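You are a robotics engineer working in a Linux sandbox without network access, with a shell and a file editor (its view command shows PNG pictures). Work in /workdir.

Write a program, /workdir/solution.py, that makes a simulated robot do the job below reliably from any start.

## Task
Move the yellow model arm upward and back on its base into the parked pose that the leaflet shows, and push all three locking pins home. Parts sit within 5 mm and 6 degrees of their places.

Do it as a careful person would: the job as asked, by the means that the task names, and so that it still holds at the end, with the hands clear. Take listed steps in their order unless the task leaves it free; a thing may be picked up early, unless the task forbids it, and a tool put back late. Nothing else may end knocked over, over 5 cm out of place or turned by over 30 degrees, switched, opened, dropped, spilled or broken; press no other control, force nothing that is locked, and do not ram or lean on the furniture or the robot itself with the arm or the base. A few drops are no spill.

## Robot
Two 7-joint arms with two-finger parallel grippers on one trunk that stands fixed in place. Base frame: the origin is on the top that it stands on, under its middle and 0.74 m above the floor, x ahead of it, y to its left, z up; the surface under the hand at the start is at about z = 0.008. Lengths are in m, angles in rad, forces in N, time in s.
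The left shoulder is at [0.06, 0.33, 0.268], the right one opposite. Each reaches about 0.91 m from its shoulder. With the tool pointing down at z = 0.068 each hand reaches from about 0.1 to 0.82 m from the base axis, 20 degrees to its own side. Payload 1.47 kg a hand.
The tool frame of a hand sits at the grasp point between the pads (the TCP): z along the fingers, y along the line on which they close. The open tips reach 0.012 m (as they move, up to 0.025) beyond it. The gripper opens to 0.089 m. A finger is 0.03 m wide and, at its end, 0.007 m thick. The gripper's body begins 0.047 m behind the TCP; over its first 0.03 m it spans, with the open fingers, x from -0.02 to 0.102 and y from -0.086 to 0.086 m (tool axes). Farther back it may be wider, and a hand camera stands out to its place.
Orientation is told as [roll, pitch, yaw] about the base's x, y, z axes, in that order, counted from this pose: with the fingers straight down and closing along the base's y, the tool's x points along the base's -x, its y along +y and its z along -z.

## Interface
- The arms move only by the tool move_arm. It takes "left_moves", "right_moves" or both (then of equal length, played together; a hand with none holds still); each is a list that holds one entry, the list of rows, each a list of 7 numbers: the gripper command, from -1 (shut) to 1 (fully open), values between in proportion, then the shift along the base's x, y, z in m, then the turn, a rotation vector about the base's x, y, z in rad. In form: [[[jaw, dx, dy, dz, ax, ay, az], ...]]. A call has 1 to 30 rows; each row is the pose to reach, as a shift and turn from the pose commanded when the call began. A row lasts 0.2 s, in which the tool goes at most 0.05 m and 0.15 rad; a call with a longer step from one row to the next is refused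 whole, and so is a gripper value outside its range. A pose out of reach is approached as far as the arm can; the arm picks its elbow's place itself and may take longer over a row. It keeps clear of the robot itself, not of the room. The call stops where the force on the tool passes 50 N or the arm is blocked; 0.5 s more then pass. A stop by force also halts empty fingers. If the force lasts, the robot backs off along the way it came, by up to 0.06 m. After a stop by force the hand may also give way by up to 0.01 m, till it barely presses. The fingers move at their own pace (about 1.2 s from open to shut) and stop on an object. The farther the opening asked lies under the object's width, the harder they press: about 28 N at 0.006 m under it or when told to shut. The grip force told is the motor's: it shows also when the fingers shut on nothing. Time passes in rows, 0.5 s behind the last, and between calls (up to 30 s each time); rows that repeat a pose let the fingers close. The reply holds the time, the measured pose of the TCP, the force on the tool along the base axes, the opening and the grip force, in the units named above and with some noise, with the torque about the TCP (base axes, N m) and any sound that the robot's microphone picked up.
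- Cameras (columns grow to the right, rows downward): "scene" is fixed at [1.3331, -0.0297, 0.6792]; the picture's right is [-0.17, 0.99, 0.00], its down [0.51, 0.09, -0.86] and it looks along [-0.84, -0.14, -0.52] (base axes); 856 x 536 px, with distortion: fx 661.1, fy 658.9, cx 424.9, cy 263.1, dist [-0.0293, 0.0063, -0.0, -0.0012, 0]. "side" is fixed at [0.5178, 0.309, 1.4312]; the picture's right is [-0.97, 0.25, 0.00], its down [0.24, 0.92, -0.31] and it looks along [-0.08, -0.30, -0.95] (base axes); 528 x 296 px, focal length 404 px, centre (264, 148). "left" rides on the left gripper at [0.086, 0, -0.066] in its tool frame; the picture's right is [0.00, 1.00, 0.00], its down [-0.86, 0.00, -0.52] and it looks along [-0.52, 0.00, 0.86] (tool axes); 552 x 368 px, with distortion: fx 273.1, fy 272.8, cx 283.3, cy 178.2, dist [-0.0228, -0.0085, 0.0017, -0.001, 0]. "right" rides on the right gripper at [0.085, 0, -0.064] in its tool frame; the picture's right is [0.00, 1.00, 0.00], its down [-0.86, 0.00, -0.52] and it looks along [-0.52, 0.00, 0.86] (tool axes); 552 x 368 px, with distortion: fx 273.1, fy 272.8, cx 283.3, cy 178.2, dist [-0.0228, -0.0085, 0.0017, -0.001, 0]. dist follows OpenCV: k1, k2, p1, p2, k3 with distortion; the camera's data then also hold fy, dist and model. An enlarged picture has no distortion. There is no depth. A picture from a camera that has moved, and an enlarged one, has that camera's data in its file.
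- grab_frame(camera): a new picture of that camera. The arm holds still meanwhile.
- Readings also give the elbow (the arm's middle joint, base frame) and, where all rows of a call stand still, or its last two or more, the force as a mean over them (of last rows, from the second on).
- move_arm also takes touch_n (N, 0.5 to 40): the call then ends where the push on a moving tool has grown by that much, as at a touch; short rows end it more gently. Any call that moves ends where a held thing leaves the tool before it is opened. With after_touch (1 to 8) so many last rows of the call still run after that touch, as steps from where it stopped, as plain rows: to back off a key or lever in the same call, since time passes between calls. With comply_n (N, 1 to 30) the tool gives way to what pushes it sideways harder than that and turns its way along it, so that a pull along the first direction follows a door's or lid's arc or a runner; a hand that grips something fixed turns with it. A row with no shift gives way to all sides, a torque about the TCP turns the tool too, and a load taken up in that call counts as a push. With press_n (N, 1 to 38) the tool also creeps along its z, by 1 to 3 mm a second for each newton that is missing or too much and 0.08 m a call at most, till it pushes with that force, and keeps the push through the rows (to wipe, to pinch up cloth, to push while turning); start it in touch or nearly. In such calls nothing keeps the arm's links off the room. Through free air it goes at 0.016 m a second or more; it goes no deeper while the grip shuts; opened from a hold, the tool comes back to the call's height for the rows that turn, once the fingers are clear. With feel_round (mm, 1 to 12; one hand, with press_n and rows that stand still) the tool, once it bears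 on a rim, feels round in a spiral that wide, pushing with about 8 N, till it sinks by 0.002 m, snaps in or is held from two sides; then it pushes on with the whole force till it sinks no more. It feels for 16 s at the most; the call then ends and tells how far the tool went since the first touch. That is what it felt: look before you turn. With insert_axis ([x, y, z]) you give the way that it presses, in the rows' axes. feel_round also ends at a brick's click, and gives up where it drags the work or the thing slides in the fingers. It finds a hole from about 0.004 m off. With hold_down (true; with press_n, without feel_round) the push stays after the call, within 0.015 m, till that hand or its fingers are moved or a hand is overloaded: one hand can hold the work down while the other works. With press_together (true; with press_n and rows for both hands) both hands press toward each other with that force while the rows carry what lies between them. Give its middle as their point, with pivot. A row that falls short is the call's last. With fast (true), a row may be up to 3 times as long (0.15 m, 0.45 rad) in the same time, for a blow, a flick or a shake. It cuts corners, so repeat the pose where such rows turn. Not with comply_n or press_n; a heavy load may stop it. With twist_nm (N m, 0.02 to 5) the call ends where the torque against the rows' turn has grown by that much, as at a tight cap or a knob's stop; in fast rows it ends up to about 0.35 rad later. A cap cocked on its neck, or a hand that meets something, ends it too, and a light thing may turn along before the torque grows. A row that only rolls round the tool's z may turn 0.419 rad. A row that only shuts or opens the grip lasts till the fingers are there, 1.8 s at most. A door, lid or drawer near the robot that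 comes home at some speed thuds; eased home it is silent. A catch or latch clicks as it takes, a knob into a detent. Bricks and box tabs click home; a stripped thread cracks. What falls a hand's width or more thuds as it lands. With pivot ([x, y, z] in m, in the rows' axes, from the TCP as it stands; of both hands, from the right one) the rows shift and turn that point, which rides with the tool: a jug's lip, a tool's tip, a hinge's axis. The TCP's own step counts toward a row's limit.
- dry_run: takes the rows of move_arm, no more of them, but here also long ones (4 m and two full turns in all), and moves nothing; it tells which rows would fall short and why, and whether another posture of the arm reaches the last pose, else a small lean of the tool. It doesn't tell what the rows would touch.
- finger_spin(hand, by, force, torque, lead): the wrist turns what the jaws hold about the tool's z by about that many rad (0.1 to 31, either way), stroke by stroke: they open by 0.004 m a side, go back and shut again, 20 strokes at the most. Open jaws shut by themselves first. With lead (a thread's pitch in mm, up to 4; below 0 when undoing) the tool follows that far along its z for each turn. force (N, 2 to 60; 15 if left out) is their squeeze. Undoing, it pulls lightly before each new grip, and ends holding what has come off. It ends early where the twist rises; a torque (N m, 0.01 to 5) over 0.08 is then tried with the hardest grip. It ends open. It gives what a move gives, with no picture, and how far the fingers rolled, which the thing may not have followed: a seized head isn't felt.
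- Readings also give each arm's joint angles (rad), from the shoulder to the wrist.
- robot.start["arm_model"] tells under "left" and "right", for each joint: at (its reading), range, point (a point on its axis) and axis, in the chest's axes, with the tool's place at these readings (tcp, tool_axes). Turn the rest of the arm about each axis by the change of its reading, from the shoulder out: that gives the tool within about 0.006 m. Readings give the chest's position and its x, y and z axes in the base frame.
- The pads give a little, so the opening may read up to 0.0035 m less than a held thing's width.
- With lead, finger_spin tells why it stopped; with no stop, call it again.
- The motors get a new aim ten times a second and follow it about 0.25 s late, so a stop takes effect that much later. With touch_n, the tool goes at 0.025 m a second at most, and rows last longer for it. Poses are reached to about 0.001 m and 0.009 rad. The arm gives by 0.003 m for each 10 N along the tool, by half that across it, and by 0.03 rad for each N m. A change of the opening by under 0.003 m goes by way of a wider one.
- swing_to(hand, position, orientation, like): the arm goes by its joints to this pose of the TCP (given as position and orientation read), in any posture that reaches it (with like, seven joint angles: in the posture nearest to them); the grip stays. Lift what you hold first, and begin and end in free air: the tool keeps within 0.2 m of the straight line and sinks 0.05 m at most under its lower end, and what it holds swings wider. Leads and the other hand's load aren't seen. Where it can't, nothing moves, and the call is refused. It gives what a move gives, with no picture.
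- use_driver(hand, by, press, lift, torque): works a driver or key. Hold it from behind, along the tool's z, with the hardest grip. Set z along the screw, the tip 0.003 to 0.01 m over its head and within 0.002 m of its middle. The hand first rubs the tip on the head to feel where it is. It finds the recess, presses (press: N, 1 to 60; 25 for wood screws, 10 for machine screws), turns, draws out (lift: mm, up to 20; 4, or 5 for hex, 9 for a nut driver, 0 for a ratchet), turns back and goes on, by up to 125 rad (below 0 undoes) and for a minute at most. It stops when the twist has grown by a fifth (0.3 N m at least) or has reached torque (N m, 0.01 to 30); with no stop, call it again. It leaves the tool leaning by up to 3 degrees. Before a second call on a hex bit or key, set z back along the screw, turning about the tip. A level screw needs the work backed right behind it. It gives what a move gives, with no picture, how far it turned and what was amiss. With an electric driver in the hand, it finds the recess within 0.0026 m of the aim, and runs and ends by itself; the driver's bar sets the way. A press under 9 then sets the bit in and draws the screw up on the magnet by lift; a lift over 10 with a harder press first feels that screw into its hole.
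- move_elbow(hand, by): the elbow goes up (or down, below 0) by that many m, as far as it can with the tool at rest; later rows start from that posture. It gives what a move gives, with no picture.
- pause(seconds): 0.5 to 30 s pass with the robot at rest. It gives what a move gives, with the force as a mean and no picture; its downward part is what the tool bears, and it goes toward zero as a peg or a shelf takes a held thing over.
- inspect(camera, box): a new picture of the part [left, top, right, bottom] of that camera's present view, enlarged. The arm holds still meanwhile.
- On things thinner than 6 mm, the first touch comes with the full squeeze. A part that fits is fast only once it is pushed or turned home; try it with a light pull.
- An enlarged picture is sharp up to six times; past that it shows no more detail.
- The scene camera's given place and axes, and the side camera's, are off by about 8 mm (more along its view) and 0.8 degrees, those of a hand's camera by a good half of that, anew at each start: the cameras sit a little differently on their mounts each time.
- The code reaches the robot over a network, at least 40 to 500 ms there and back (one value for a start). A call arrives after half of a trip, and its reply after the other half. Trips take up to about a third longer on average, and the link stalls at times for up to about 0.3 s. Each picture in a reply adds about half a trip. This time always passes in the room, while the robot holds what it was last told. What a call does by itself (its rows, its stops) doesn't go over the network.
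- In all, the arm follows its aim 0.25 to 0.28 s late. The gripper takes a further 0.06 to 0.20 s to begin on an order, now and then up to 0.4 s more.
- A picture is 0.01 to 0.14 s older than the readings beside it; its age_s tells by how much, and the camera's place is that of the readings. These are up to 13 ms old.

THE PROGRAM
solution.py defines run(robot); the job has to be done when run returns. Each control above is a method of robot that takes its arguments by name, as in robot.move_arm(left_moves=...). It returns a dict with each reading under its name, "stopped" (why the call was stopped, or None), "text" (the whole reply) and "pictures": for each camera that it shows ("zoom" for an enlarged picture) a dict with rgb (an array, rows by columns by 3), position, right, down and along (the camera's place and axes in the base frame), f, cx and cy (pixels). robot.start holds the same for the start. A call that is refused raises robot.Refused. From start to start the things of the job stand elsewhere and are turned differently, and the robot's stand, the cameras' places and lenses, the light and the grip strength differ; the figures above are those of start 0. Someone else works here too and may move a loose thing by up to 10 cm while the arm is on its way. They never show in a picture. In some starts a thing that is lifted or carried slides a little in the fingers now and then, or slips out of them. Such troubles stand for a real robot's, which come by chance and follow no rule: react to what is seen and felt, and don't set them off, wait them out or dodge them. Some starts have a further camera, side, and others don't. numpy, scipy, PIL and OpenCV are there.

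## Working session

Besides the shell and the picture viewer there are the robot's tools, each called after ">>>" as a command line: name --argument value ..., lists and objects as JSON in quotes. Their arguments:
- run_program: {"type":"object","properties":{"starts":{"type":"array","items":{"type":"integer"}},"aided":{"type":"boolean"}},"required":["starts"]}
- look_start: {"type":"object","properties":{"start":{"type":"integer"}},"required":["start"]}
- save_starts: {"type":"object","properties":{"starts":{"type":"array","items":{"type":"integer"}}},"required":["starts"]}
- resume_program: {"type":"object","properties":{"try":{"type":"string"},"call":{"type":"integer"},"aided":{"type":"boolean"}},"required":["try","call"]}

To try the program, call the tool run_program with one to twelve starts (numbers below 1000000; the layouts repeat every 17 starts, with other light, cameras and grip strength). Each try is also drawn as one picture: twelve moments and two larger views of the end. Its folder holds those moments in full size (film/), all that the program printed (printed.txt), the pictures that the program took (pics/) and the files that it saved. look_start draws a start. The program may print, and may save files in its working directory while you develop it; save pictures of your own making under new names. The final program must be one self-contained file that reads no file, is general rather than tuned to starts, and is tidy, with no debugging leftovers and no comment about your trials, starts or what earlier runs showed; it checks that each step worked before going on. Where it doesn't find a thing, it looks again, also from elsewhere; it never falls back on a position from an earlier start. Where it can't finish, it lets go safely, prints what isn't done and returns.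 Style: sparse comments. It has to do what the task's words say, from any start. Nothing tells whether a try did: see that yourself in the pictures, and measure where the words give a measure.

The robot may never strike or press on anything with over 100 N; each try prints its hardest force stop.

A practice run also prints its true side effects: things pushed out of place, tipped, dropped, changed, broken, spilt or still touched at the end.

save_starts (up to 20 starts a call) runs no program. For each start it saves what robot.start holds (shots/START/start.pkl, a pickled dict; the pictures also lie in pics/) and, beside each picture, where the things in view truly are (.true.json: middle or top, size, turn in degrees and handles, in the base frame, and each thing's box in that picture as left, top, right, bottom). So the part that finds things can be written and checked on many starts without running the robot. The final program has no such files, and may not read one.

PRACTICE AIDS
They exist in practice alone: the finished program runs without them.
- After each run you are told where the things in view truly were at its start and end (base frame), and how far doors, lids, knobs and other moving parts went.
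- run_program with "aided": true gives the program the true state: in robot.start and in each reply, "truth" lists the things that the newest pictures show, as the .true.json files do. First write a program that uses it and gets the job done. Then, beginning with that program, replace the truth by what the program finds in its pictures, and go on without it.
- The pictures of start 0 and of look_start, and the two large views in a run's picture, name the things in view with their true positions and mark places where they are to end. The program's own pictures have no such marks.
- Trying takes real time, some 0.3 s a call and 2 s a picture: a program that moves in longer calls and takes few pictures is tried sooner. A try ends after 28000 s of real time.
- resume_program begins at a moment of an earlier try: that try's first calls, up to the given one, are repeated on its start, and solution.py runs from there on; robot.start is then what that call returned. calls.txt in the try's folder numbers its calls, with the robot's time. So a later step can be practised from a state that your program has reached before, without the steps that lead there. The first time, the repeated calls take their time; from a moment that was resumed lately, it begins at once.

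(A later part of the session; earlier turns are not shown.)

>>> run_program --starts '[6,7,8,9,10,11]' --aided true

```text
start 6: the program ran to its end; ended at 403 s after 222 calls; force stops 0; side effects: none; picture: runs/018_start6/film.png
truly, at the start (base frame, m): locking pin middle [0.21, -0.11, 0.009], turned -68.0 degrees; locking pin middle [0.357, 0.025, 0.009], turned 32.0 degrees; locking pin middle [0.129, -0.022, 0.009], turned -168.0 degrees; model forearm middle [0.538, -0.245, 0.196], turned to -98.0 degrees (shut -148.0, open -60.0); model upper arm middle [0.46, -0.19, 0.172], turned to -55.0 degrees (shut -55.0, open 18.0); model turret middle [0.39, -0.192, 0.1], turned to 28.0 degrees (shut -40.0, open 60.0); model wrist middle [0.593, -0.233, 0.08], turned to -27.0 degrees (shut -50.0, open 35.0); leaflet middle [0.5, -0.677, 0.133], turned 133.0 degrees; locking pin rack middle [0.262, 0.021, 0.017], turned 135.0 degrees
truly, at the end (base frame, m): locking pin middle [0.396, -0.111, 0.062], turned -111.0 degrees; locking pin middle [0.398, -0.168, 0.157], turned 134.0 degrees; locking pin middle [0.374, -0.144, 0.26], turned 136.0 degrees; model upper arm middle [0.388, -0.158, 0.201], turned to 18.3 degrees (shut -55.0, open 18.0); locking pin rack middle [0.262, 0.021, 0.017], turned 135.0 degrees; model forearm middle [0.364, -0.175, 0.268], turned to -148.3 degrees (shut -148.0, open -60.0); model turret middle [0.387, -0.188, 0.1], turned to -0.0 degrees (shut -40.0, open 60.0); model wrist middle [0.456, -0.228, 0.197], turned to 33.9 degrees (shut -50.0, open 35.0); leaflet middle [0.5, -0.677, 0.133], turned 133.0 degrees
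truly, parts that move: model forearm turns from -148 (shut) to -60 (open) degrees: -98 at the start, -148.3 to -98 on the way, -148.3 at the end; model upper arm turns from -55 (shut) to 18 (open) degrees: -55 at the start, -55 to 18.3 on the way, 18.3 at the end; model turret turns from -40 (shut) to 60 (open) degrees: 28 at the start, -0.1 to 30.5 on the way, -0 at the end; model wrist turns from -50 (shut) to 35 (open) degrees: -27 at the start, -27.2 to 35.2 on the way, 33.9 at the end
the fingers did not close on the pin
   REFUSED left [1.775, 0.454, -0.565, 1.726, 0.339, 1.634, 2.203] -> [2.04, 0.53, -0.76, 1.89, 0.29, 1.48, 2.9] [0.137, -0.054, 0.097] it found no wa
the left arm would not swing: it found no way there; nothing moved
The model arm is parked and its three pins are home.

start 7: the program ran to its end; ended at 343 s after 226 calls; force stops 0; side effects: none; picture: runs/018_start7/film.png
truly, at the start (base frame, m): locking pin middle [0.324, 0.134, 0.009], turned -150.0 degrees; locking pin middle [0.232, -0.135, 0.009], turned 114.0 degrees; locking pin middle [0.365, 0.113, 0.007], turned 56.0 degrees; model forearm middle [0.538, -0.245, 0.196], turned to -98.0 degrees (shut -148.0, open -60.0); model upper arm middle [0.46, -0.19, 0.172], turned to -55.0 degrees (shut -55.0, open 18.0); model turret middle [0.39, -0.192, 0.1], turned to 28.0 degrees (shut -40.0, open 60.0); model wrist middle [0.593, -0.233, 0.08], turned to -27.0 degrees (shut -50.0, open 35.0); locking pin rack middle [0.262, 0.021, 0.017], turned 135.0 degrees
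truly, at the end (base frame, m): locking pin middle [0.399, -0.168, 0.157], turned -46.0 degrees; locking pin middle [0.374, -0.144, 0.26], turned 136.0 degrees; locking pin middle [0.396, -0.111, 0.062], turned -55.0 degrees; model upper arm middle [0.388, -0.158, 0.201], turned to 18.3 degrees (shut -55.0, open 18.0); locking pin rack middle [0.262, 0.021, 0.017], turned 135.0 degrees; model forearm middle [0.364, -0.175, 0.268], turned to -148.3 degrees (shut -148.0, open -60.0); model turret middle [0.387, -0.188, 0.1], turned to -0.0 degrees (shut -40.0, open 60.0); model wrist middle [0.456, -0.229, 0.197], turned to 33.9 degrees (shut -50.0, open 35.0); leaflet middle [0.38, -0.71, 0.133], turned 125.0 degrees
truly, parts that move: model forearm turns from -148 (shut) to -60 (open) degrees: -98 at the start, -148.3 to -98 on the way, -148.3 at the end; model upper arm turns from -55 (shut) to 18 (open) degrees: -55 at the start, -55 to 18.3 on the way, 18.3 at the end; model turret turns from -40 (shut) to 60 (open) degrees: 28 at the start, -0.4 to 30 on the way, -0 at the end; model wrist turns from -50 (shut) to 35 (open) degrees: -27 at the start, -28.8 to 35.1 on the way, 33.9 at the end
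the fingers did not close on the pin
The model arm is parked and its three pins are home.

start 8: the program ran to its end; ended at 387 s after 223 calls; force stops 0; side effects: none; picture: runs/018_start8/film.png
truly, at the start (base frame, m): locking pin middle [0.16, -0.072, 0.009], turned -138.0 degrees; locking pin middle [0.168, 0.254, 0.009], turned -142.0 degrees; locking pin middle [0.263, 0.168, 0.009], turned 57.0 degrees; model upper arm middle [0.389, -0.12, 0.172], turned to -55.0 degrees (shut -55.0, open 18.0); model forearm middle [0.468, -0.174, 0.196], turned to -98.0 degrees (shut -148.0, open -60.0); model turret middle [0.319, -0.121, 0.1], turned to 28.0 degrees (shut -40.0, open 60.0); model wrist middle [0.522, -0.162, 0.08], turned to -27.0 degrees (shut -50.0, open 35.0); locking pin rack middle [0.191, 0.092, 0.017], turned 135.0 degrees
truly, at the end (base frame, m): locking pin middle [0.304, -0.073, 0.26], turned 135.0 degrees; locking pin middle [0.328, -0.097, 0.157], turned 134.0 degrees; locking pin middle [0.325, -0.04, 0.062], turned -54.0 degrees; model upper arm middle [0.317, -0.087, 0.201], turned to 18.3 degrees (shut -55.0, open 18.0); locking pin rack middle [0.191, 0.092, 0.017], turned 135.0 degrees; model forearm middle [0.294, -0.105, 0.268], turned to -148.3 degrees (shut -148.0, open -60.0); model turret middle [0.316, -0.118, 0.1], turned to -0.0 degrees (shut -40.0, open 60.0); model wrist middle [0.386, -0.158, 0.197], turned to 33.5 degrees (shut -50.0, open 35.0); leaflet middle [0.368, -0.61, 0.133], turned 138.0 degrees
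truly, parts that move: model upper arm turns from -55 (shut) to 18 (open) degrees: -55 at the start, -55 to 18.3 on the way, 18.3 at the end; model forearm turns from -148 (shut) to -60 (open) degrees: -98 at the start, -148.3 to -98 on the way, -148.3 at the end; model turret turns from -40 (shut) to 60 (open) degrees: 28 at the start, -0.1 to 29.2 on the way, -0 at the end; model wrist turns from -50 (shut) to 35 (open) degrees: -27 at the start, -27.3 to 34.6 on the way, 33.5 at the end
The model arm is parked and its three pins are home.

start 9: the program ran to its end; ended at 400 s after 227 calls; force stops 0; side effects: none; picture: runs/018_start9/film.png
truly, at the start (base frame, m): locking pin middle [0.267, 0.175, 0.009], turned -44.0 degrees; locking pin middle [0.349, 0.091, 0.009], turned 151.0 degrees; locking pin middle [0.397, 0.114, 0.009], turned 138.0 degrees; model upper arm middle [0.46, -0.19, 0.172], turned to -55.0 degrees (shut -55.0, open 18.0); model forearm middle [0.538, -0.245, 0.196], turned to -98.0 degrees (shut -148.0, open -60.0); model turret middle [0.39, -0.192, 0.1], turned to 28.0 degrees (shut -40.0, open 60.0); model wrist middle [0.593, -0.233, 0.08], turned to -27.0 degrees (shut -50.0, open 35.0); locking pin rack middle [0.262, 0.021, 0.017], turned 135.0 degrees
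truly, at the end (base frame, m): locking pin middle [0.396, -0.111, 0.062], turned -24.0 degrees; locking pin middle [0.374, -0.144, 0.26], turned 135.0 degrees; locking pin middle [0.398, -0.168, 0.157], turned -46.0 degrees; model upper arm middle [0.388, -0.158, 0.201], turned to 18.3 degrees (shut -55.0, open 18.0); locking pin rack middle [0.262, 0.021, 0.017], turned 135.0 degrees; model forearm middle [0.364, -0.175, 0.268], turned to -148.3 degrees (shut -148.0, open -60.0); model turret middle [0.387, -0.188, 0.1], turned to 0.1 degrees (shut -40.0, open 60.0); model wrist middle [0.456, -0.228, 0.197], turned to 33.3 degrees (shut -50.0, open 35.0); leaflet middle [0.58, -0.616, 0.133], turned 144.0 degrees
truly, parts that move: model upper arm turns from -55 (shut) to 18 (open) degrees: -55 at the start, -55 to 18.3 on the way, 18.3 at the end; model forearm turns from -148 (shut) to -60 (open) degrees: -98 at the start, -148.3 to -98 on the way, -148.3 at the end; model turret turns from -40 (shut) to 60 (open) degrees: 28 at the start, 0.1 to 29.8 on the way, 0.1 at the end; model wrist turns from -50 (shut) to 35 (open) degrees: -27 at the start, -28 to 34.5 on the way, 33.3 at the end
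The model arm is parked and its three pins are home.

start 10: the program ran to its end; ended at 367 s after 212 calls; force stops 0; side effects: none; picture: runs/018_start10/film.png
truly, at the start (base frame, m): locking pin middle [0.051, 0.152, 0.009], turned 170.0 degrees; locking pin middle [0.31, 0.149, 0.009], turned -42.0 degrees; locking pin middle [0.318, 0.036, 0.011], turned 173.0 degrees; model upper arm middle [0.389, -0.12, 0.172], turned to -55.0 degrees (shut -55.0, open 18.0); model forearm middle [0.468, -0.174, 0.196], turned to -98.0 degrees (shut -148.0, open -60.0); model turret middle [0.319, -0.121, 0.1], turned to 28.0 degrees (shut -40.0, open 60.0); model wrist middle [0.522, -0.162, 0.08], turned to -27.0 degrees (shut -50.0, open 35.0); locking pin rack middle [0.191, 0.092, 0.017], turned 135.0 degrees
truly, at the end (base frame, m): locking pin middle [0.304, -0.073, 0.26], turned 134.0 degrees; locking pin middle [0.325, -0.04, 0.062], turned -58.0 degrees; locking pin middle [0.328, -0.097, 0.157], turned 136.0 degrees; model upper arm middle [0.317, -0.087, 0.201], turned to 18.3 degrees (shut -55.0, open 18.0); model wrist middle [0.386, -0.158, 0.197], turned to 34.2 degrees (shut -50.0, open 35.0); model forearm middle [0.294, -0.105, 0.268], turned to -148.3 degrees (shut -148.0, open -60.0); model turret middle [0.316, -0.118, 0.1], turned to -0.1 degrees (shut -40.0, open 60.0); leaflet middle [0.61, -0.59, 0.133], turned 144.0 degrees; locking pin rack middle [0.191, 0.092, 0.017], turned 135.0 degrees
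truly, parts that move: model upper arm turns from -55 (shut) to 18 (open) degrees: -55 at the start, -55 to 18.3 on the way, 18.3 at the end; model forearm turns from -148 (shut) to -60 (open) degrees: -98 at the start, -148.3 to -98 on the way, -148.3 at the end; model turret turns from -40 (shut) to 60 (open) degrees: 28 at the start, -0.1 to 28.7 on the way, -0.1 at the end; model wrist turns from -50 (shut) to 35 (open) degrees: -27 at the start, -28.1 to 34.8 on the way, 34.2 at the end
The model arm is parked and its three pins are home.

start 11: the program ran to its end; ended at 338 s after 166 calls; force stops 0; side effects: none; picture: runs/018_start11/film.png
truly, at the start (base frame, m): locking pin middle [0.407, 0.007, 0.011], turned -125.0 degrees; locking pin middle [0.273, 0.171, 0.009], turned 134.0 degrees; locking pin middle [0.201, -0.024, 0.009], turned 20.0 degrees; model upper arm middle [0.46, -0.19, 0.172], turned to -55.0 degrees (shut -55.0, open 18.0); model turret middle [0.39, -0.192, 0.1], turned to 28.0 degrees (shut -40.0, open 60.0); model forearm middle [0.538, -0.245, 0.196], turned to -98.0 degrees (shut -148.0, open -60.0); locking pin rack middle [0.262, 0.021, 0.017], turned 135.0 degrees; model wrist middle [0.593, -0.233, 0.08], turned to -27.0 degrees (shut -50.0, open 35.0)
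truly, at the end (base frame, m): locking pin middle [0.399, -0.168, 0.157], turned 136.0 degrees; locking pin middle [0.396, -0.111, 0.062], turned -8.0 degrees; locking pin middle [0.374, -0.144, 0.26], turned 135.0 degrees; model upper arm middle [0.388, -0.158, 0.201], turned to 18.3 degrees (shut -55.0, open 18.0); locking pin rack middle [0.262, 0.021, 0.017], turned 135.0 degrees; model forearm middle [0.364, -0.175, 0.268], turned to -148.3 degrees (shut -148.0, open -60.0); model turret middle [0.387, -0.188, 0.1], turned to 0.1 degrees (shut -40.0, open 60.0); model wrist middle [0.456, -0.228, 0.197], turned to 33.4 degrees (shut -50.0, open 35.0); leaflet middle [0.652, -0.64, 0.133], turned 139.0 degrees
truly, parts that move: model upper arm turns from -55 (shut) to 18 (open) degrees: -55 at the start, -55 to 18.3 on the way, 18.3 at the end; model turret turns from -40 (shut) to 60 (open) degrees: 28 at the start, -0.3 to 29.8 on the way, 0.1 at the end; model forearm turns from -148 (shut) to -60 (open) degrees: -98 at the start, -148.3 to -98 on the way, -148.3 at the end; model wrist turns from -50 (shut) to 35 (open) degrees: -27 at the start, -28.3 to 34.3 on the way, 33.4 at the end
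The model arm is parked and its three pins are home.
```

```bash
cd /workdir; sed -n '12,60p' runs/018_start6/trace.txt | grep -v "scan left" | cut -c1-165; grep -h "held\|insert\|guarded 6" runs/018_*/trace.txt | grep -v "^\[.*insert" | cut -c1-120 | sort | head -40
```

```text
[73 132s cpu0.7] measure_joints  [  -0.5   18.4 -148.2   33.9] [-0.1, 18.3, -148.3, 34.4] [ 395.8 -184.    -0.6]
[79 139s cpu0.1] measure_pin left  [-193.3  -99.1    9.6] h66 r-1 err [-0.3  0.9 -0.2] tilt 89.4/90 yaw -0.6
[80 139s cpu0.1] measure_pin left  [-322.2  -61.3    9.6] h-33 r0 err [0.4 1.3 0.2] tilt 89.6/90 yaw 0.1
[81 139s cpu0.1] measure_pin left  [-154.5  115.3    9.6] h167 r-0 err [-0.4  0.4 -0.1] tilt 89.8/90 yaw 0.3
   grasp left [-193.3  -99.1    9.6] h66 r-1 tilt 20 way [-0.9  0.   0.3] roll 0 open 0.032 cost 0.00 [ 1.2  0.2  0.3  2.1 -0.5  1.  -1. ]
[88 152s cpu0.1] measure_pin left  [-192.2  -99.3    9.6] h67 r-1 err [ 0.3  0.  -0.5] tilt 88.7/90 yaw -0.4
[95 165s cpu0.3] pick left FAIL 
the fingers did not close on the pin
[101 171s cpu0.1] measure_pin left  [-220.4  -42.     9.6] h100 r0 err [-0.   1.5  0. ] tilt 89.9/90 yaw 0.4
   grasp left [-220.4  -42.     9.6] h100 r0 tilt 20 way [-0.9  0.   0.3] roll 0 open 0.032 cost 0.00 [ 1.3  0.2  0.1  2.1 -0.3  1.1 -0.6]
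[107 179s cpu0.1] measure_pin left  [-219.7  -42.5    9.6] h100 r0 err [0.1 0.6 0. ] tilt 89.9/90 yaw 0.4
[113 190s cpu0.3] pick left  True w 0.0178
   held: sup [0.75, 0.68, 0.67] shift [-0.1  0.   2.2] pitch -0.5 err [ 0.5  0.8 -2. ] tilt 0.1/0 yaw 43.9
[119 206s cpu0.2] insert 0  depth 29.1 psi 30
   guarded 6 STOP short 12.7 F [-0.4 -0.8  0.5]
[123 216s cpu0.0] push_home 0  
   grasp left [-154.5  115.3    9.6] h167 r-0 tilt 20 way [-0.9  0.   0.3] roll 6 open 0.026 cost 0.60 [ 0.7  0.4  0.1  1.8 -0.   1.3 -0.2]
[134 231s cpu0.1] measure_pin left  [-153.7  115.3    9.6] h168 r-2 err [-0.  -0.2 -0.8] tilt 87.8/90 yaw 0.6
[140 242s cpu0.3] pick left  True w 0.0178
   held: sup [0.63, 0.75, 0.67] shift [0.8 0.  1.4] pitch -0.6 err [-0.4 -0.2  0.1] tilt 89.5/90 yaw 0.5
[146 257s cpu0.2] insert 1  depth 25.8 psi 240
   guarded 6 STOP short 11.2 F [0.9 0.1 0.8]
[150 268s cpu0.0] push_home 1  
[155 277s cpu0.0] calibrate left  
   grasp left [-322.2  -61.3    9.6] h-33 r0 tilt -35 way [-0.8 -0.  -0.6] roll 0 open 0.032 cost 0.81 [ 2.   0.5 -0.8  1.9  0.3  1.5  2.9]
   REFUSED left [1.775, 0.454, -0.565, 1.726, 0.339, 1.634, 2.203] -> [2.04, 0.53, -0.76, 1.89, 0.29, 1.48, 2.9] [0.137, -0.054, 0.097] it found no way there; nothin
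[161 292s cpu0.4] pick left FAIL 
[161 292s cpu3.2] shift_pin 2 FAIL 
the left arm would not swing: it found no way there; nothing moved
[167 303s cpu0.0] calibrate left  
   grasp left [-322.2  -61.3    9.6] h-33 r0 tilt 0 way [1. 0. 0.] roll -10 open 0.024 cost 0.90 [ 0.9 -0.3  0.4  2.7  0.4  0.8 -0.4]
[173 314s cpu0.2] measure_pin left  [-321.4  -61.8    9.6] h-33 r-0 err [ 0.6  0.3 -0. ] tilt 89.9/90 yaw -0.1
[179 324s cpu0.3] pick left  True w 0.0175
   guarded 3 STOP short 1.9 F [-0.2 -0.1  0.1]
[184 338s cpu0.0] lay_down left  
[184 338s cpu3.4] shift_pin 2  
[188 341s cpu0.2] measure_pin left  [-259.8  161.1    9.6] h-90 r-0 err [-0.2  0.1 -0. ] tilt 89.9/90 yaw 0.2
   grasp left [-259.8  161.1    9.6] h-90 r-0 tilt 20 way [-0.9  0.   0.3] roll 0 open 0.032 cost 0.00 [ 0.5 -0.1 -0.1  2.6  0.4  0.9  0.9]
[195 352s cpu0.2] measure_pin left  [-259.9  161.     9.6] h-90 r-1 err [-0.3  0.1 -0.5] tilt 88.8/90 yaw 0.1
   guarded 6 STOP short 10.4 F [0.6 0.2 0.8]
   guarded 6 STOP short 10.6 F [ 0.4  0.9 -0.4]
   guarded 6 STOP short 10.9 F [ 1.1  0.4 -0.5]
   guarded 6 STOP short 10.9 F [-0.1  0.2 -0.2]
   guarded 6 STOP short 10.9 F [-0.2  0.9 -1.4]
   guarded 6 STOP short 10.9 F [1.2 0.5 0.3]
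   guarded 6 STOP short 11.0 F [ 1.2 -0.3  0.1]
   guarded 6 STOP short 11.1 F [1.1 0.4 0.2]
   guarded 6 STOP short 11.2 F [ 0.8  0.3 -0.8]
   guarded 6 STOP short 11.2 F [0.9 0.1 0.8]
   guarded 6 STOP short 11.3 F [1.3 1.5 0.3]
   guarded 6 STOP short 11.6 F [0.8 0.9 0.7]
   guarded 6 STOP short 11.9 F [0.1 0.6 0.4]
   guarded 6 STOP short 12.1 F [0.3 0.1 0. ]
   guarded 6 STOP short 12.2 F [0.4 0.3 0.5]
   guarded 6 STOP short 12.4 F [0.6 0.  0.1]
   guarded 6 STOP short 12.7 F [-0.4 -0.8  0.5]
   guarded 6 STOP short 13.0 F [0.7 0.5 0.1]
   held: sup [0.6, 0.67, 0.67] shift [-0.3  0.   0.5] pitch -0.8 err [-2.1 -1.9 -0.1] tilt 89.5/90 yaw -0.4
   held: sup [0.6, 0.75, 0.67] shift [1.1 0.  0.7] pitch -0.5 err [-0.4 -0.5 -0.6] tilt 89.8/90 yaw 0.1
   held: sup [0.63, 0.75, 0.67] shift [0.8 0.  1.4] pitch -0.6 err [-0.4 -0.2  0.1] tilt 89.5/90 yaw 0.5
   held: sup [0.66, 0.74, 0.67] shift [0.4 0.  1. ] pitch -0.4 err [-1.  -1.6 -0.2] tilt 89.5/90 yaw 0.2
   held: sup [0.67, 0.5, 0.64] shift [0.4 0.  3. ] pitch 4.5 err [-2.3 -2.4 -0.5] tilt 86.5/86 yaw -4.4
   held: sup [0.72, 0.69, 0.58] shift [0.  0.  1.3] pitch -2.4 err [ 0.7  0.3 -1.3] tilt 2.6/2 yaw -5.6
   held: sup [0.74, 0.7, 0.67] shift [1.6 0.  1.3] pitch -1.2 err [-1.8 -1.9 -0.8] tilt 89.4/90 yaw -1.1
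   held: sup [0.75, 0.63, 0.69] shift [-1.1  0.   1.9] pitch -0.4 err [-1.2 -1.4 -0. ] tilt 89.8/90 yaw -0.3
   held: sup [0.75, 0.68, 0.67] shift [-0.1  0.   2.2] pitch -0.5 err [ 0.5  0.8 -2. ] tilt 0.1/0 yaw 43.9
   held: sup [0.75, 0.71, 0.67] shift [1.7 0.  1.6] pitch -0.1 err [-1.4 -1.9 -0.4] tilt 89.8/90 yaw -0.7
   held: sup [0.75, 0.77, 0.62] shift [0.7 0.  1.5] pitch -0.5 err [-0.7 -1.1 -0.1] tilt 89.6/90 yaw -0.4
   held: sup [0.77, 0.53, 0.5] shift [0.9 0.  3.1] pitch -1.3 err [-2.3 -1.6 -0.4] tilt 88.9/91 yaw 0.2
   held: sup [0.8, 0.61, 0.67] shift [-0.3  0.   2. ] pitch -0.3 err [-1.9 -1.6 -0.5] tilt 89.7/90 yaw -1.0
   held: sup [0.84, 0.42, 0.6] shift [-0.6  0.   0.6] pitch -0.3 err [ 0.8  0.4 -1.6] tilt 0.2/0 yaw 48.7
   held: sup [0.84, 0.72, 0.67] shift [-0.1  0.   1.3] pitch -2.0 err [ 0.7  0.5 -1.6] tilt 2.0/1 yaw -9.5
   held: sup [0.86, 0.68, 0.67] shift [-0.   0.   0.7] pitch 0.1 err [ 0.2  0.3 -2.7] tilt 0.4/1 yaw 45.0
   held: sup [0.87, 0.61, 0.67] shift [-1.1  0.   1.1] pitch 3.8 err [-0.  -0.2 -2.5] tilt 3.9/4 yaw 4.3
   held: sup [0.92, 0.46, 0.64] shift [ 0.4  0.  -0.1] pitch 1.1 err [-0.5 -0.9 -0.1] tilt 89.1/89 yaw 0.3
```

View /workdir/runs/018_start10/film.png

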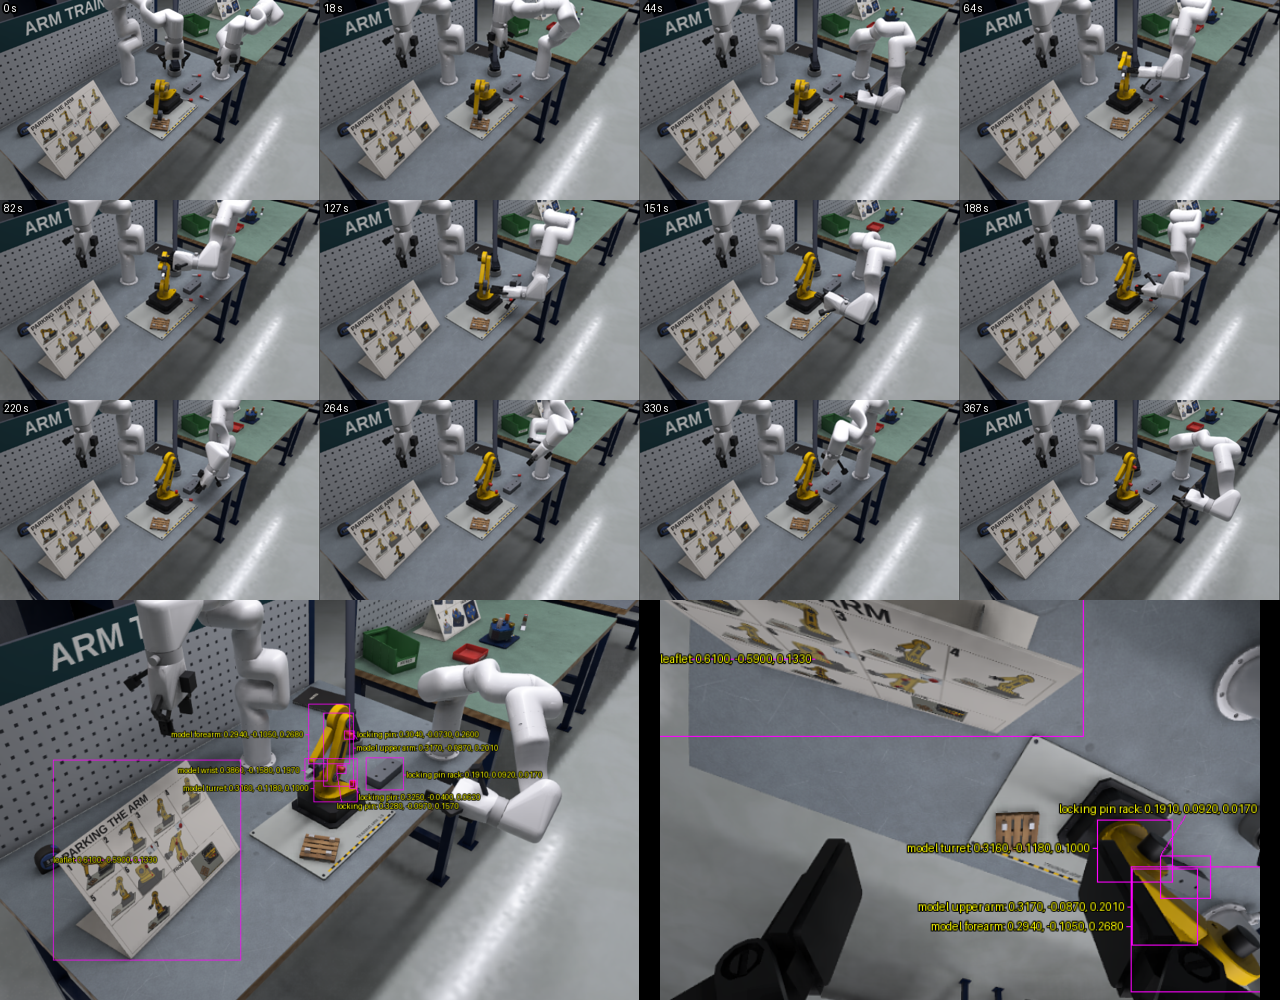

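>>> run_program --starts '[12,13,14,15,16,17]' --aided true

```text
start 12: the program ran to its end; ended at 321 s after 182 calls; force stops 0; side effects: none; picture: runs/019_start12/film.png
truly, at the start (base frame, m): locking pin middle [0.129, -0.131, 0.009], turned 93.0 degrees; locking pin middle [0.132, 0.094, 0.009], turned -168.0 degrees; locking pin middle [0.181, 0.112, 0.009], turned -26.0 degrees; model forearm middle [0.538, -0.245, 0.196], turned to -98.0 degrees (shut -148.0, open -60.0); model upper arm middle [0.46, -0.19, 0.172], turned to -55.0 degrees (shut -55.0, open 18.0); model turret middle [0.39, -0.192, 0.1], turned to 28.0 degrees (shut -40.0, open 60.0); model wrist middle [0.593, -0.233, 0.08], turned to -27.0 degrees (shut -50.0, open 35.0); locking pin rack middle [0.262, 0.021, 0.017], turned 135.0 degrees; leaflet middle [0.53, -0.662, 0.133], turned 127.0 degrees
truly, at the end (base frame, m): locking pin middle [0.374, -0.144, 0.26], turned 136.0 degrees; locking pin middle [0.396, -0.111, 0.062], turned 72.0 degrees; locking pin middle [0.398, -0.168, 0.157], turned 138.0 degrees; model upper arm middle [0.388, -0.158, 0.201], turned to 18.3 degrees (shut -55.0, open 18.0); locking pin rack middle [0.262, 0.021, 0.017], turned 135.0 degrees; model forearm middle [0.364, -0.175, 0.268], turned to -148.3 degrees (shut -148.0, open -60.0); model turret middle [0.387, -0.188, 0.1], turned to -0.0 degrees (shut -40.0, open 60.0); model wrist middle [0.456, -0.229, 0.198], turned to 34.6 degrees (shut -50.0, open 35.0); leaflet middle [0.53, -0.662, 0.133], turned 127.0 degrees
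truly, parts that move: model forearm turns from -148 (shut) to -60 (open) degrees: -98 at the start, -148.3 to -98 on the way, -148.3 at the end; model upper arm turns from -55 (shut) to 18 (open) degrees: -55 at the start, -55 to 18.3 on the way, 18.3 at the end; model turret turns from -40 (shut) to 60 (open) degrees: 28 at the start, -0.1 to 30 on the way, -0 at the end; model wrist turns from -50 (shut) to 35 (open) degrees: -27 at the start, -27.2 to 35.3 on the way, 34.6 at the end
The model arm is parked and its three pins are home.

start 13: the program ran to its end; ended at 344 s after 188 calls; force stops 0; side effects: none; picture: runs/019_start13/film.png
truly, at the start (base frame, m): locking pin middle [0.221, -0.104, 0.009], turned 111.0 degrees; locking pin middle [0.131, -0.016, 0.009], turned 58.0 degrees; locking pin middle [0.248, -0.05, 0.009], turned 80.0 degrees; model upper arm middle [0.46, -0.19, 0.172], turned to -55.0 degrees (shut -55.0, open 18.0); model forearm middle [0.538, -0.245, 0.196], turned to -98.0 degrees (shut -148.0, open -60.0); model turret middle [0.39, -0.192, 0.1], turned to 28.0 degrees (shut -40.0, open 60.0); locking pin rack middle [0.262, 0.021, 0.017], turned 135.0 degrees; model wrist middle [0.593, -0.233, 0.08], turned to -27.0 degrees (shut -50.0, open 35.0)
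truly, at the end (base frame, m): locking pin middle [0.398, -0.168, 0.157], turned 136.0 degrees; locking pin middle [0.396, -0.11, 0.062], turned -54.0 degrees; locking pin middle [0.374, -0.144, 0.26], turned 136.0 degrees; model upper arm middle [0.388, -0.158, 0.201], turned to 18.3 degrees (shut -55.0, open 18.0); locking pin rack middle [0.262, 0.021, 0.017], turned 135.0 degrees; model forearm middle [0.364, -0.175, 0.268], turned to -148.3 degrees (shut -148.0, open -60.0); model turret middle [0.387, -0.188, 0.1], turned to 0.1 degrees (shut -40.0, open 60.0); model wrist middle [0.456, -0.228, 0.197], turned to 34.2 degrees (shut -50.0, open 35.0); leaflet middle [0.482, -0.636, 0.133], turned 133.0 degrees
truly, parts that move: model upper arm turns from -55 (shut) to 18 (open) degrees: -55 at the start, -55 to 18.3 on the way, 18.3 at the end; model forearm turns from -148 (shut) to -60 (open) degrees: -98 at the start, -148.3 to -98 on the way, -148.3 at the end; model turret turns from -40 (shut) to 60 (open) degrees: 28 at the start, 0.1 to 29.8 on the way, 0.1 at the end; model wrist turns from -50 (shut) to 35 (open) degrees: -27 at the start, -27.2 to 35.3 on the way, 34.2 at the end
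The model arm is parked and its three pins are home.

start 14: the program ran to its end; ended at 544 s after 295 calls; force stops 0; side effects: none; picture: runs/019_start14/film.png
truly, at the start (base frame, m): locking pin middle [0.283, 0.12, 0.009], turned 13.0 degrees; locking pin middle [0.207, 0.196, 0.009], turned -105.0 degrees; locking pin middle [0.022, 0.168, 0.009], turned -149.0 degrees; model upper arm middle [0.389, -0.12, 0.172], turned to -55.0 degrees (shut -55.0, open 18.0); model forearm middle [0.468, -0.174, 0.196], turned to -98.0 degrees (shut -148.0, open -60.0); model turret middle [0.319, -0.121, 0.1], turned to 28.0 degrees (shut -40.0, open 60.0); model wrist middle [0.522, -0.162, 0.08], turned to -27.0 degrees (shut -50.0, open 35.0); locking pin rack middle [0.191, 0.092, 0.017], turned 135.0 degrees
truly, at the end (base frame, m): locking pin middle [0.325, -0.04, 0.062], turned -44.0 degrees; locking pin middle [0.328, -0.097, 0.157], turned 134.0 degrees; locking pin middle [0.304, -0.073, 0.26], turned 136.0 degrees; model upper arm middle [0.317, -0.087, 0.201], turned to 18.3 degrees (shut -55.0, open 18.0); locking pin rack middle [0.191, 0.092, 0.017], turned 135.0 degrees; model forearm middle [0.294, -0.105, 0.268], turned to -148.3 degrees (shut -148.0, open -60.0); model turret middle [0.316, -0.118, 0.1], turned to -0.0 degrees (shut -40.0, open 60.0); model wrist middle [0.386, -0.158, 0.197], turned to 34.5 degrees (shut -50.0, open 35.0); leaflet middle [0.574, -0.591, 0.133], turned 131.0 degrees
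truly, parts that move: model upper arm turns from -55 (shut) to 18 (open) degrees: -55 at the start, -55 to 18.3 on the way, 18.3 at the end; model forearm turns from -148 (shut) to -60 (open) degrees: -98 at the start, -148.3 to -98 on the way, -148.3 at the end; model turret turns from -40 (shut) to 60 (open) degrees: 28 at the start, -0.3 to 29.1 on the way, -0 at the end; model wrist turns from -50 (shut) to 35 (open) degrees: -27 at the start, -27.7 to 35.1 on the way, 34.5 at the end
the fingers did not close on the pin
   # 172 stopped in row 20 (left hand): the held thing left the tool; the commanded pose is now the measured one []
the left hand was stopped: stopped in row 20 (left hand): the held thing left the tool; the commanded pose is now the measured one
   # 251 stopped in row 10 (left hand): the held thing left the tool; the commanded pose is now the measured one []
The model arm is parked and its three pins are home.

start 15: the program ran to its end; ended at 301 s after 181 calls; force stops 0; side effects: none; picture: runs/019_start15/film.png
truly, at the start (base frame, m): locking pin middle [0.232, -0.021, 0.009], turned -72.0 degrees; locking pin middle [0.298, 0.269, 0.004], turned 112.0 degrees; locking pin middle [0.089, 0.165, 0.009], turned 93.0 degrees; model upper arm middle [0.389, -0.12, 0.172], turned to -55.0 degrees (shut -55.0, open 18.0); model forearm middle [0.468, -0.174, 0.196], turned to -98.0 degrees (shut -148.0, open -60.0); model turret middle [0.319, -0.121, 0.1], turned to 28.0 degrees (shut -40.0, open 60.0); model wrist middle [0.522, -0.162, 0.08], turned to -27.0 degrees (shut -50.0, open 35.0); locking pin rack middle [0.191, 0.092, 0.017], turned 135.0 degrees
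truly, at the end (base frame, m): locking pin middle [0.326, -0.04, 0.062], turned -83.0 degrees; locking pin middle [0.328, -0.097, 0.157], turned -43.0 degrees; locking pin middle [0.304, -0.073, 0.26], turned 136.0 degrees; model upper arm middle [0.317, -0.087, 0.201], turned to 18.3 degrees (shut -55.0, open 18.0); locking pin rack middle [0.191, 0.092, 0.017], turned 135.0 degrees; model forearm middle [0.294, -0.105, 0.268], turned to -148.3 degrees (shut -148.0, open -60.0); model turret middle [0.316, -0.118, 0.1], turned to 0.0 degrees (shut -40.0, open 60.0); model wrist middle [0.386, -0.158, 0.198], turned to 34.5 degrees (shut -50.0, open 35.0); leaflet middle [0.354, -0.577, 0.133], turned 130.0 degrees
truly, parts that move: model upper arm turns from -55 (shut) to 18 (open) degrees: -55 at the start, -55 to 18.3 on the way, 18.3 at the end; model forearm turns from -148 (shut) to -60 (open) degrees: -98 at the start, -148.3 to -98 on the way, -148.3 at the end; model turret turns from -40 (shut) to 60 (open) degrees: 28 at the start, 0 to 29.3 on the way, 0 at the end; model wrist turns from -50 (shut) to 35 (open) degrees: -27 at the start, -27.5 to 35.3 on the way, 34.5 at the end
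The model arm is parked and its three pins are home.

start 16: the program ran to its end; ended at 288 s after 168 calls; force stops 0; side effects: none; picture: runs/019_start16/film.png
truly, at the start (base frame, m): locking pin middle [0.233, -0.081, 0.009], turned -101.0 degrees; locking pin middle [0.372, 0.022, 0.009], turned -133.0 degrees; locking pin middle [0.311, 0.146, 0.009], turned -48.0 degrees; model upper arm middle [0.46, -0.19, 0.172], turned to -55.0 degrees (shut -55.0, open 18.0); model forearm middle [0.538, -0.245, 0.196], turned to -98.0 degrees (shut -148.0, open -60.0); model turret middle [0.39, -0.192, 0.1], turned to 28.0 degrees (shut -40.0, open 60.0); model wrist middle [0.593, -0.233, 0.08], turned to -27.0 degrees (shut -50.0, open 35.0); locking pin rack middle [0.262, 0.021, 0.017], turned 135.0 degrees
truly, at the end (base frame, m): locking pin middle [0.396, -0.111, 0.062], turned -24.0 degrees; locking pin middle [0.374, -0.144, 0.26], turned 135.0 degrees; locking pin middle [0.398, -0.168, 0.157], turned 137.0 degrees; model upper arm middle [0.388, -0.158, 0.201], turned to 18.3 degrees (shut -55.0, open 18.0); locking pin rack middle [0.262, 0.021, 0.017], turned 135.0 degrees; model forearm middle [0.364, -0.175, 0.268], turned to -148.3 degrees (shut -148.0, open -60.0); model turret middle [0.387, -0.188, 0.1], turned to 0.1 degrees (shut -40.0, open 60.0); model wrist middle [0.456, -0.228, 0.197], turned to 34.0 degrees (shut -50.0, open 35.0); leaflet middle [0.62, -0.641, 0.133], turned 135.0 degrees
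truly, parts that move: model upper arm turns from -55 (shut) to 18 (open) degrees: -55 at the start, -55 to 18.3 on the way, 18.3 at the end; model forearm turns from -148 (shut) to -60 (open) degrees: -98 at the start, -148.3 to -98 on the way, -148.3 at the end; model turret turns from -40 (shut) to 60 (open) degrees: 28 at the start, 0.1 to 29.4 on the way, 0.1 at the end; model wrist turns from -50 (shut) to 35 (open) degrees: -27 at the start, -27.8 to 34.9 on the way, 34 at the end
The model arm is parked and its three pins are home.

start 17: the program ran to its end; ended at 289 s after 167 calls; force stops 0; side effects: none; picture: runs/019_start17/film.png
truly, at the start (base frame, m): locking pin middle [0.124, 0.075, 0.009], turned 90.0 degrees; locking pin middle [0.189, -0.079, 0.009], turned 14.0 degrees; locking pin middle [0.374, 0.063, 0.009], turned -119.0 degrees; model forearm middle [0.538, -0.245, 0.196], turned to -98.0 degrees (shut -148.0, open -60.0); model upper arm middle [0.46, -0.19, 0.172], turned to -55.0 degrees (shut -55.0, open 18.0); model turret middle [0.39, -0.192, 0.1], turned to 28.0 degrees (shut -40.0, open 60.0); model wrist middle [0.593, -0.233, 0.08], turned to -27.0 degrees (shut -50.0, open 35.0); locking pin rack middle [0.262, 0.021, 0.017], turned 135.0 degrees; leaflet middle [0.502, -0.579, 0.133], turned 146.0 degrees
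truly, at the end (base frame, m): locking pin middle [0.398, -0.168, 0.157], turned 136.0 degrees; locking pin middle [0.374, -0.144, 0.26], turned 135.0 degrees; locking pin middle [0.396, -0.11, 0.062], turned -46.0 degrees; model upper arm middle [0.388, -0.158, 0.201], turned to 18.3 degrees (shut -55.0, open 18.0); locking pin rack middle [0.262, 0.021, 0.017], turned 135.0 degrees; model forearm middle [0.364, -0.175, 0.268], turned to -148.3 degrees (shut -148.0, open -60.0); model turret middle [0.387, -0.188, 0.1], turned to 0.0 degrees (shut -40.0, open 60.0); model wrist middle [0.456, -0.228, 0.197], turned to 33.6 degrees (shut -50.0, open 35.0); leaflet middle [0.502, -0.579, 0.133], turned 146.0 degrees
truly, parts that move: model forearm turns from -148 (shut) to -60 (open) degrees: -98 at the start, -148.3 to -98 on the way, -148.3 at the end; model upper arm turns from -55 (shut) to 18 (open) degrees: -55 at the start, -55 to 18.3 on the way, 18.3 at the end; model turret turns from -40 (shut) to 60 (open) degrees: 28 at the start, -0.1 to 29.7 on the way, 0 at the end; model wrist turns from -50 (shut) to 35 (open) degrees: -27 at the start, -27.2 to 35.2 on the way, 33.6 at the end
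The model arm is parked and its three pins are home.
```

```bash
cd /workdir; sed -n '13,200p' runs/019_start14/trace.txt | grep -v "calibrate" | cut -c1-150
```

```text
[82 151s cpu0.1] measure_pin left  [-176.6  123.4    9.1] h148 r-0 err [-0.   0.4 -0. ] tilt 90.0/90 yaw -0.4
[83 151s cpu0.1] measure_pin left  [-321.5  123.9    9.1] h30 r0 err [0.1 0.4 0.1] tilt 89.8/90 yaw 0.1
[83 151s cpu0.6] scan left  pins 3 rack [-239.8   49.6]
   grasp left [-176.6  123.4    9.1] h148 r-0 tilt 10 way [-1.   0.   0.2] roll 0 open 0.032 cost 0.20 [ 0.4 -0.1  0.5  2.5 -0.   0.9 -0.5]
[89 161s cpu0.1] measure_pin left  [-176.8  123.6    9.1] h148 r-1 err [-0.1  0.7 -0.3] tilt 89.3/90 yaw -0.5
[90 161s cpu0.1] measure_pin left  [-437.6  -11.6    9.1] h-14 r-1 err [-2.9  1.7 -0.2] tilt 89.5/90 yaw -0.4
[90 161s cpu0.4] scan left  pins 3 rack [-240.1   49.8]
[96 173s cpu0.4] pick left  True w 0.0179
   held: sup [0.87, 0.77, 0.71] shift [0.1 0.  2.2] pitch -0.8 err [-0.3 -0.4 -1.9] tilt 0.6/0 yaw -10.3
   guarded 5 ok short 0.7 F [-0.1  3.2  0. ]
[102 190s cpu0.2] insert 0  depth 33.2 psi 90
   guarded 6 STOP short 11.9 F [-0.6  0.7 -0.1]
[106 200s cpu0.0] push_home 0  
[111 205s cpu0.2] scan left  pins 2 rack [-240.3   49.6]
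   grasp left [-437.6  -11.6    9.1] h-14 r-1 tilt -20 way [-0.9 -0.  -0.3] roll 0 open 0.032 cost 0.30 [ 2.2  0.  -0.7  2.5 -2.9 -0.9  0.3]
[121 225s cpu0.1] measure_pin left  [-434.3  -11.3    9.1] h-14 r0 err [-0.2 -0.3  0.1] tilt 89.8/90 yaw 0.0
[121 225s cpu0.2] scan left  pins 2 rack [-240.3   49.6]
[127 236s cpu1.6] pick left  True w 0.018
   guarded 3 STOP short 2.2 F [0.3 0.4 0.5]
[133 253s cpu0.0] lay_down left  
[133 253s cpu5.8] shift_pin 1  
[140 260s cpu0.5] measure_pin left  [-180.9  157.6    9.1] h135 r-0 err [ 0.1  0.1 -0.1] tilt 89.6/90 yaw -0.4
[140 260s cpu0.6] scan left  pins 2 rack [-239.9   50. ]
   grasp left [-180.9  157.6    9.1] h135 r-0 tilt 20 way [-0.9  0.   0.3] roll 0 open 0.032 cost 0.00 [ 0.6 -0.   0.2  2.4 -0.2  1.  -0.5]
[147 272s cpu0.1] measure_pin left  [-181.   157.8    9.1] h135 r-1 err [ 0.   0.4 -0.6] tilt 88.5/90 yaw -0.1
[147 272s cpu0.2] scan left  pins 2 rack [-239.9   50. ]
[154 286s cpu0.3] pick left FAIL 
the fingers did not close on the pin
[159 291s cpu0.2] measure_pin left  [-247.5  199.     9.1] h155 r1 err [0.6 0.1 0.4] tilt 88.8/90 yaw 0.4
[159 291s cpu0.3] scan left  pins 2 rack [-239.9   49.7]
   grasp left [-247.5  199.     9.1] h155 r1 tilt 20 way [-0.9  0.   0.3] roll 0 open 0.032 cost 0.00 [ 0.6 -0.2  0.1  2.6 -0.2  1.1 -0.4]
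[164 298s cpu0.2] measure_pin left  [-248.1  198.7    9.1] h155 r-1 err [ 0.1  0.4 -0.5] tilt 88.8/90 yaw 0.2
[165 298s cpu0.2] measure_pin left  [-322.2  123.5    9.1] h31 r-1 err [-0.7  0.7 -0.3] tilt 89.3/90 yaw 0.6
[165 298s cpu0.4] scan left  pins 2 rack [-239.9   49.7]
[171 310s cpu0.4] pick left  True w 0.0179
   # 172 stopped in row 20 (left hand): the held thing left the tool; the commanded pose is now the measured one []
the left hand was stopped: stopped in row 20 (left hand): the held thing left the tool; the commanded pose is now the measured one
[178 323s cpu0.2] measure_pin left  [-180.8   90.9    9.1] h13 r0 err [-0.5  0.5  0.1] tilt 89.7/90 yaw -0.6
[178 323s cpu0.3] scan left  pins 2 rack [-240.2   49.6]
   grasp left [-322.2  123.5    9.1] h31 r-1 tilt -20 way [-0.9 -0.  -0.3] roll 0 open 0.032 cost 0.30 [ 1.6  0.3 -1.2  2.4 -2.7 -1.  -0.2]
[186 338s cpu0.2] measure_pin left  [-321.4  123.7    9.1] h30 r0 err [0.1 0.2 0.2] tilt 89.5/90 yaw 0.2
[186 338s cpu0.3] scan left  pins 2 rack [-239.9   49.4]
[192 348s cpu0.4] pick left  True w 0.0172
   guarded 3 STOP short 2.8 F [0.8 1.1 1.2]
[197 362s cpu0.0] lay_down left  
[197 362s cpu3.3] shift_pin 1  
[204 370s cpu0.5] measure_pin left  [-179.7  179.8    9.1] h135 r0 err [-0.3 -0.1  0.2] tilt 89.5/90 yaw -0.4
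[204 370s cpu0.7] scan left  pins 2 rack [-240.    49.7]
   grasp left [-179.7  179.8    9.1] h135 r0 tilt 20 way [-0.9  0.   0.3] roll 0 open 0.032 cost 0.00 [ 0.7 -0.   0.1  2.4 -0.3  1.  -0.6]
[211 380s cpu0.2] measure_pin left  [-179.6  179.9    9.1] h135 r0 err [-0.3 -0.   0. ] tilt 90.0/90 yaw -0.3
[211 380s cpu0.3] scan left  pins 2 rack [-240.    49.7]
[217 391s cpu0.4] pick left  True w 0.0174
   held: sup [0.75, 0.69, 0.64] shift [0.7 0.  1.9] pitch 0.4 err [-1.3 -1.5  0.3] tilt 90.0/90 yaw 0.0
[224 408s cpu0.2] insert 1  depth 28.7 psi 240
   guarded 6 STOP short 11.4 F [0.5 1.  0.6]
[228 419s cpu0.0] push_home 1  
[233 428s cpu0.2] scan left  pins 1 rack [-240.2   49.5]
   grasp left [-180.8   90.9    9.1] h13 r0 tilt 0 way [1. 0. 0.] roll 0 open 0.022 cost 1.24 [ 2.2 -0.8 -1.3  2.6 -0.9  1.1  1. ]
[242 444s cpu0.1] measure_pin left  [-180.3   91.2    9.1] h14 r-1 err [ 0.   0.3 -0.2] tilt 89.4/90 yaw -0.5
[242 444s cpu0.3] scan left  pins 1 rack [-240.2   49.5]
[248 455s cpu0.3] pick left  True w 0.0075
   # 251 stopped in row 10 (left hand): the held thing left the tool; the commanded pose is now the measured one []
   guarded 4 STOP short 1.4 F [-0.3  0.3 -0.5]
[253 470s cpu0.0] lay_down left  
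[253 470s cpu3.9] shift_pin 2  
[261 478s cpu0.1] measure_pin left  [-151.9  181.7    9.1] h37 r0 err [ 0.2 -0.6  0.1] tilt 89.6/90 yaw -0.2
[261 478s cpu0.3] scan left  pins 1 rack [-240.    49.3]
   grasp left [-151.9  181.7    9.1] h37 r0 tilt 10 way [-1.   0.   0.2] roll 0 open 0.032 cost 0.20 [ 0.9 -0.3 -0.2  2.8 -0.3  0.5 -2.4]
[267 487s cpu0.1] measure_pin left  [-151.8  181.6    9.1] h37 r0 err [ 0.3 -0.7  0.1] tilt 89.9/90 yaw -0.2
[267 487s cpu0.3] scan left  pins 1 rack [-240.    49.3]
[273 498s cpu0.3] pick left  True w 0.018
   held: sup [0.6, 0.77, 0.71] shift [1.6 0.  1.4] pitch 0.0 err [-1.2 -1.5 -0.4] tilt 89.7/90 yaw -0.3
[280 518s cpu0.2] insert 2  depth 32.8 psi 240
   guarded 6 STOP short 11.0 F [0.8 0.7 0.3]
[284 528s cpu0.0] push_home 2  
[295 541s cpu0.3] measure_joints  [  -0.1   18.4 -148.2   34.6] [-0.0, 18.3, -148.3, 34.5] [ 324.9 -113.3   -0.1]
   seated 0.044
   seated 0.044
   seated 0.044
[295 541s cpu0.4] check_model  
The model arm is parked and its three pins are home.
```

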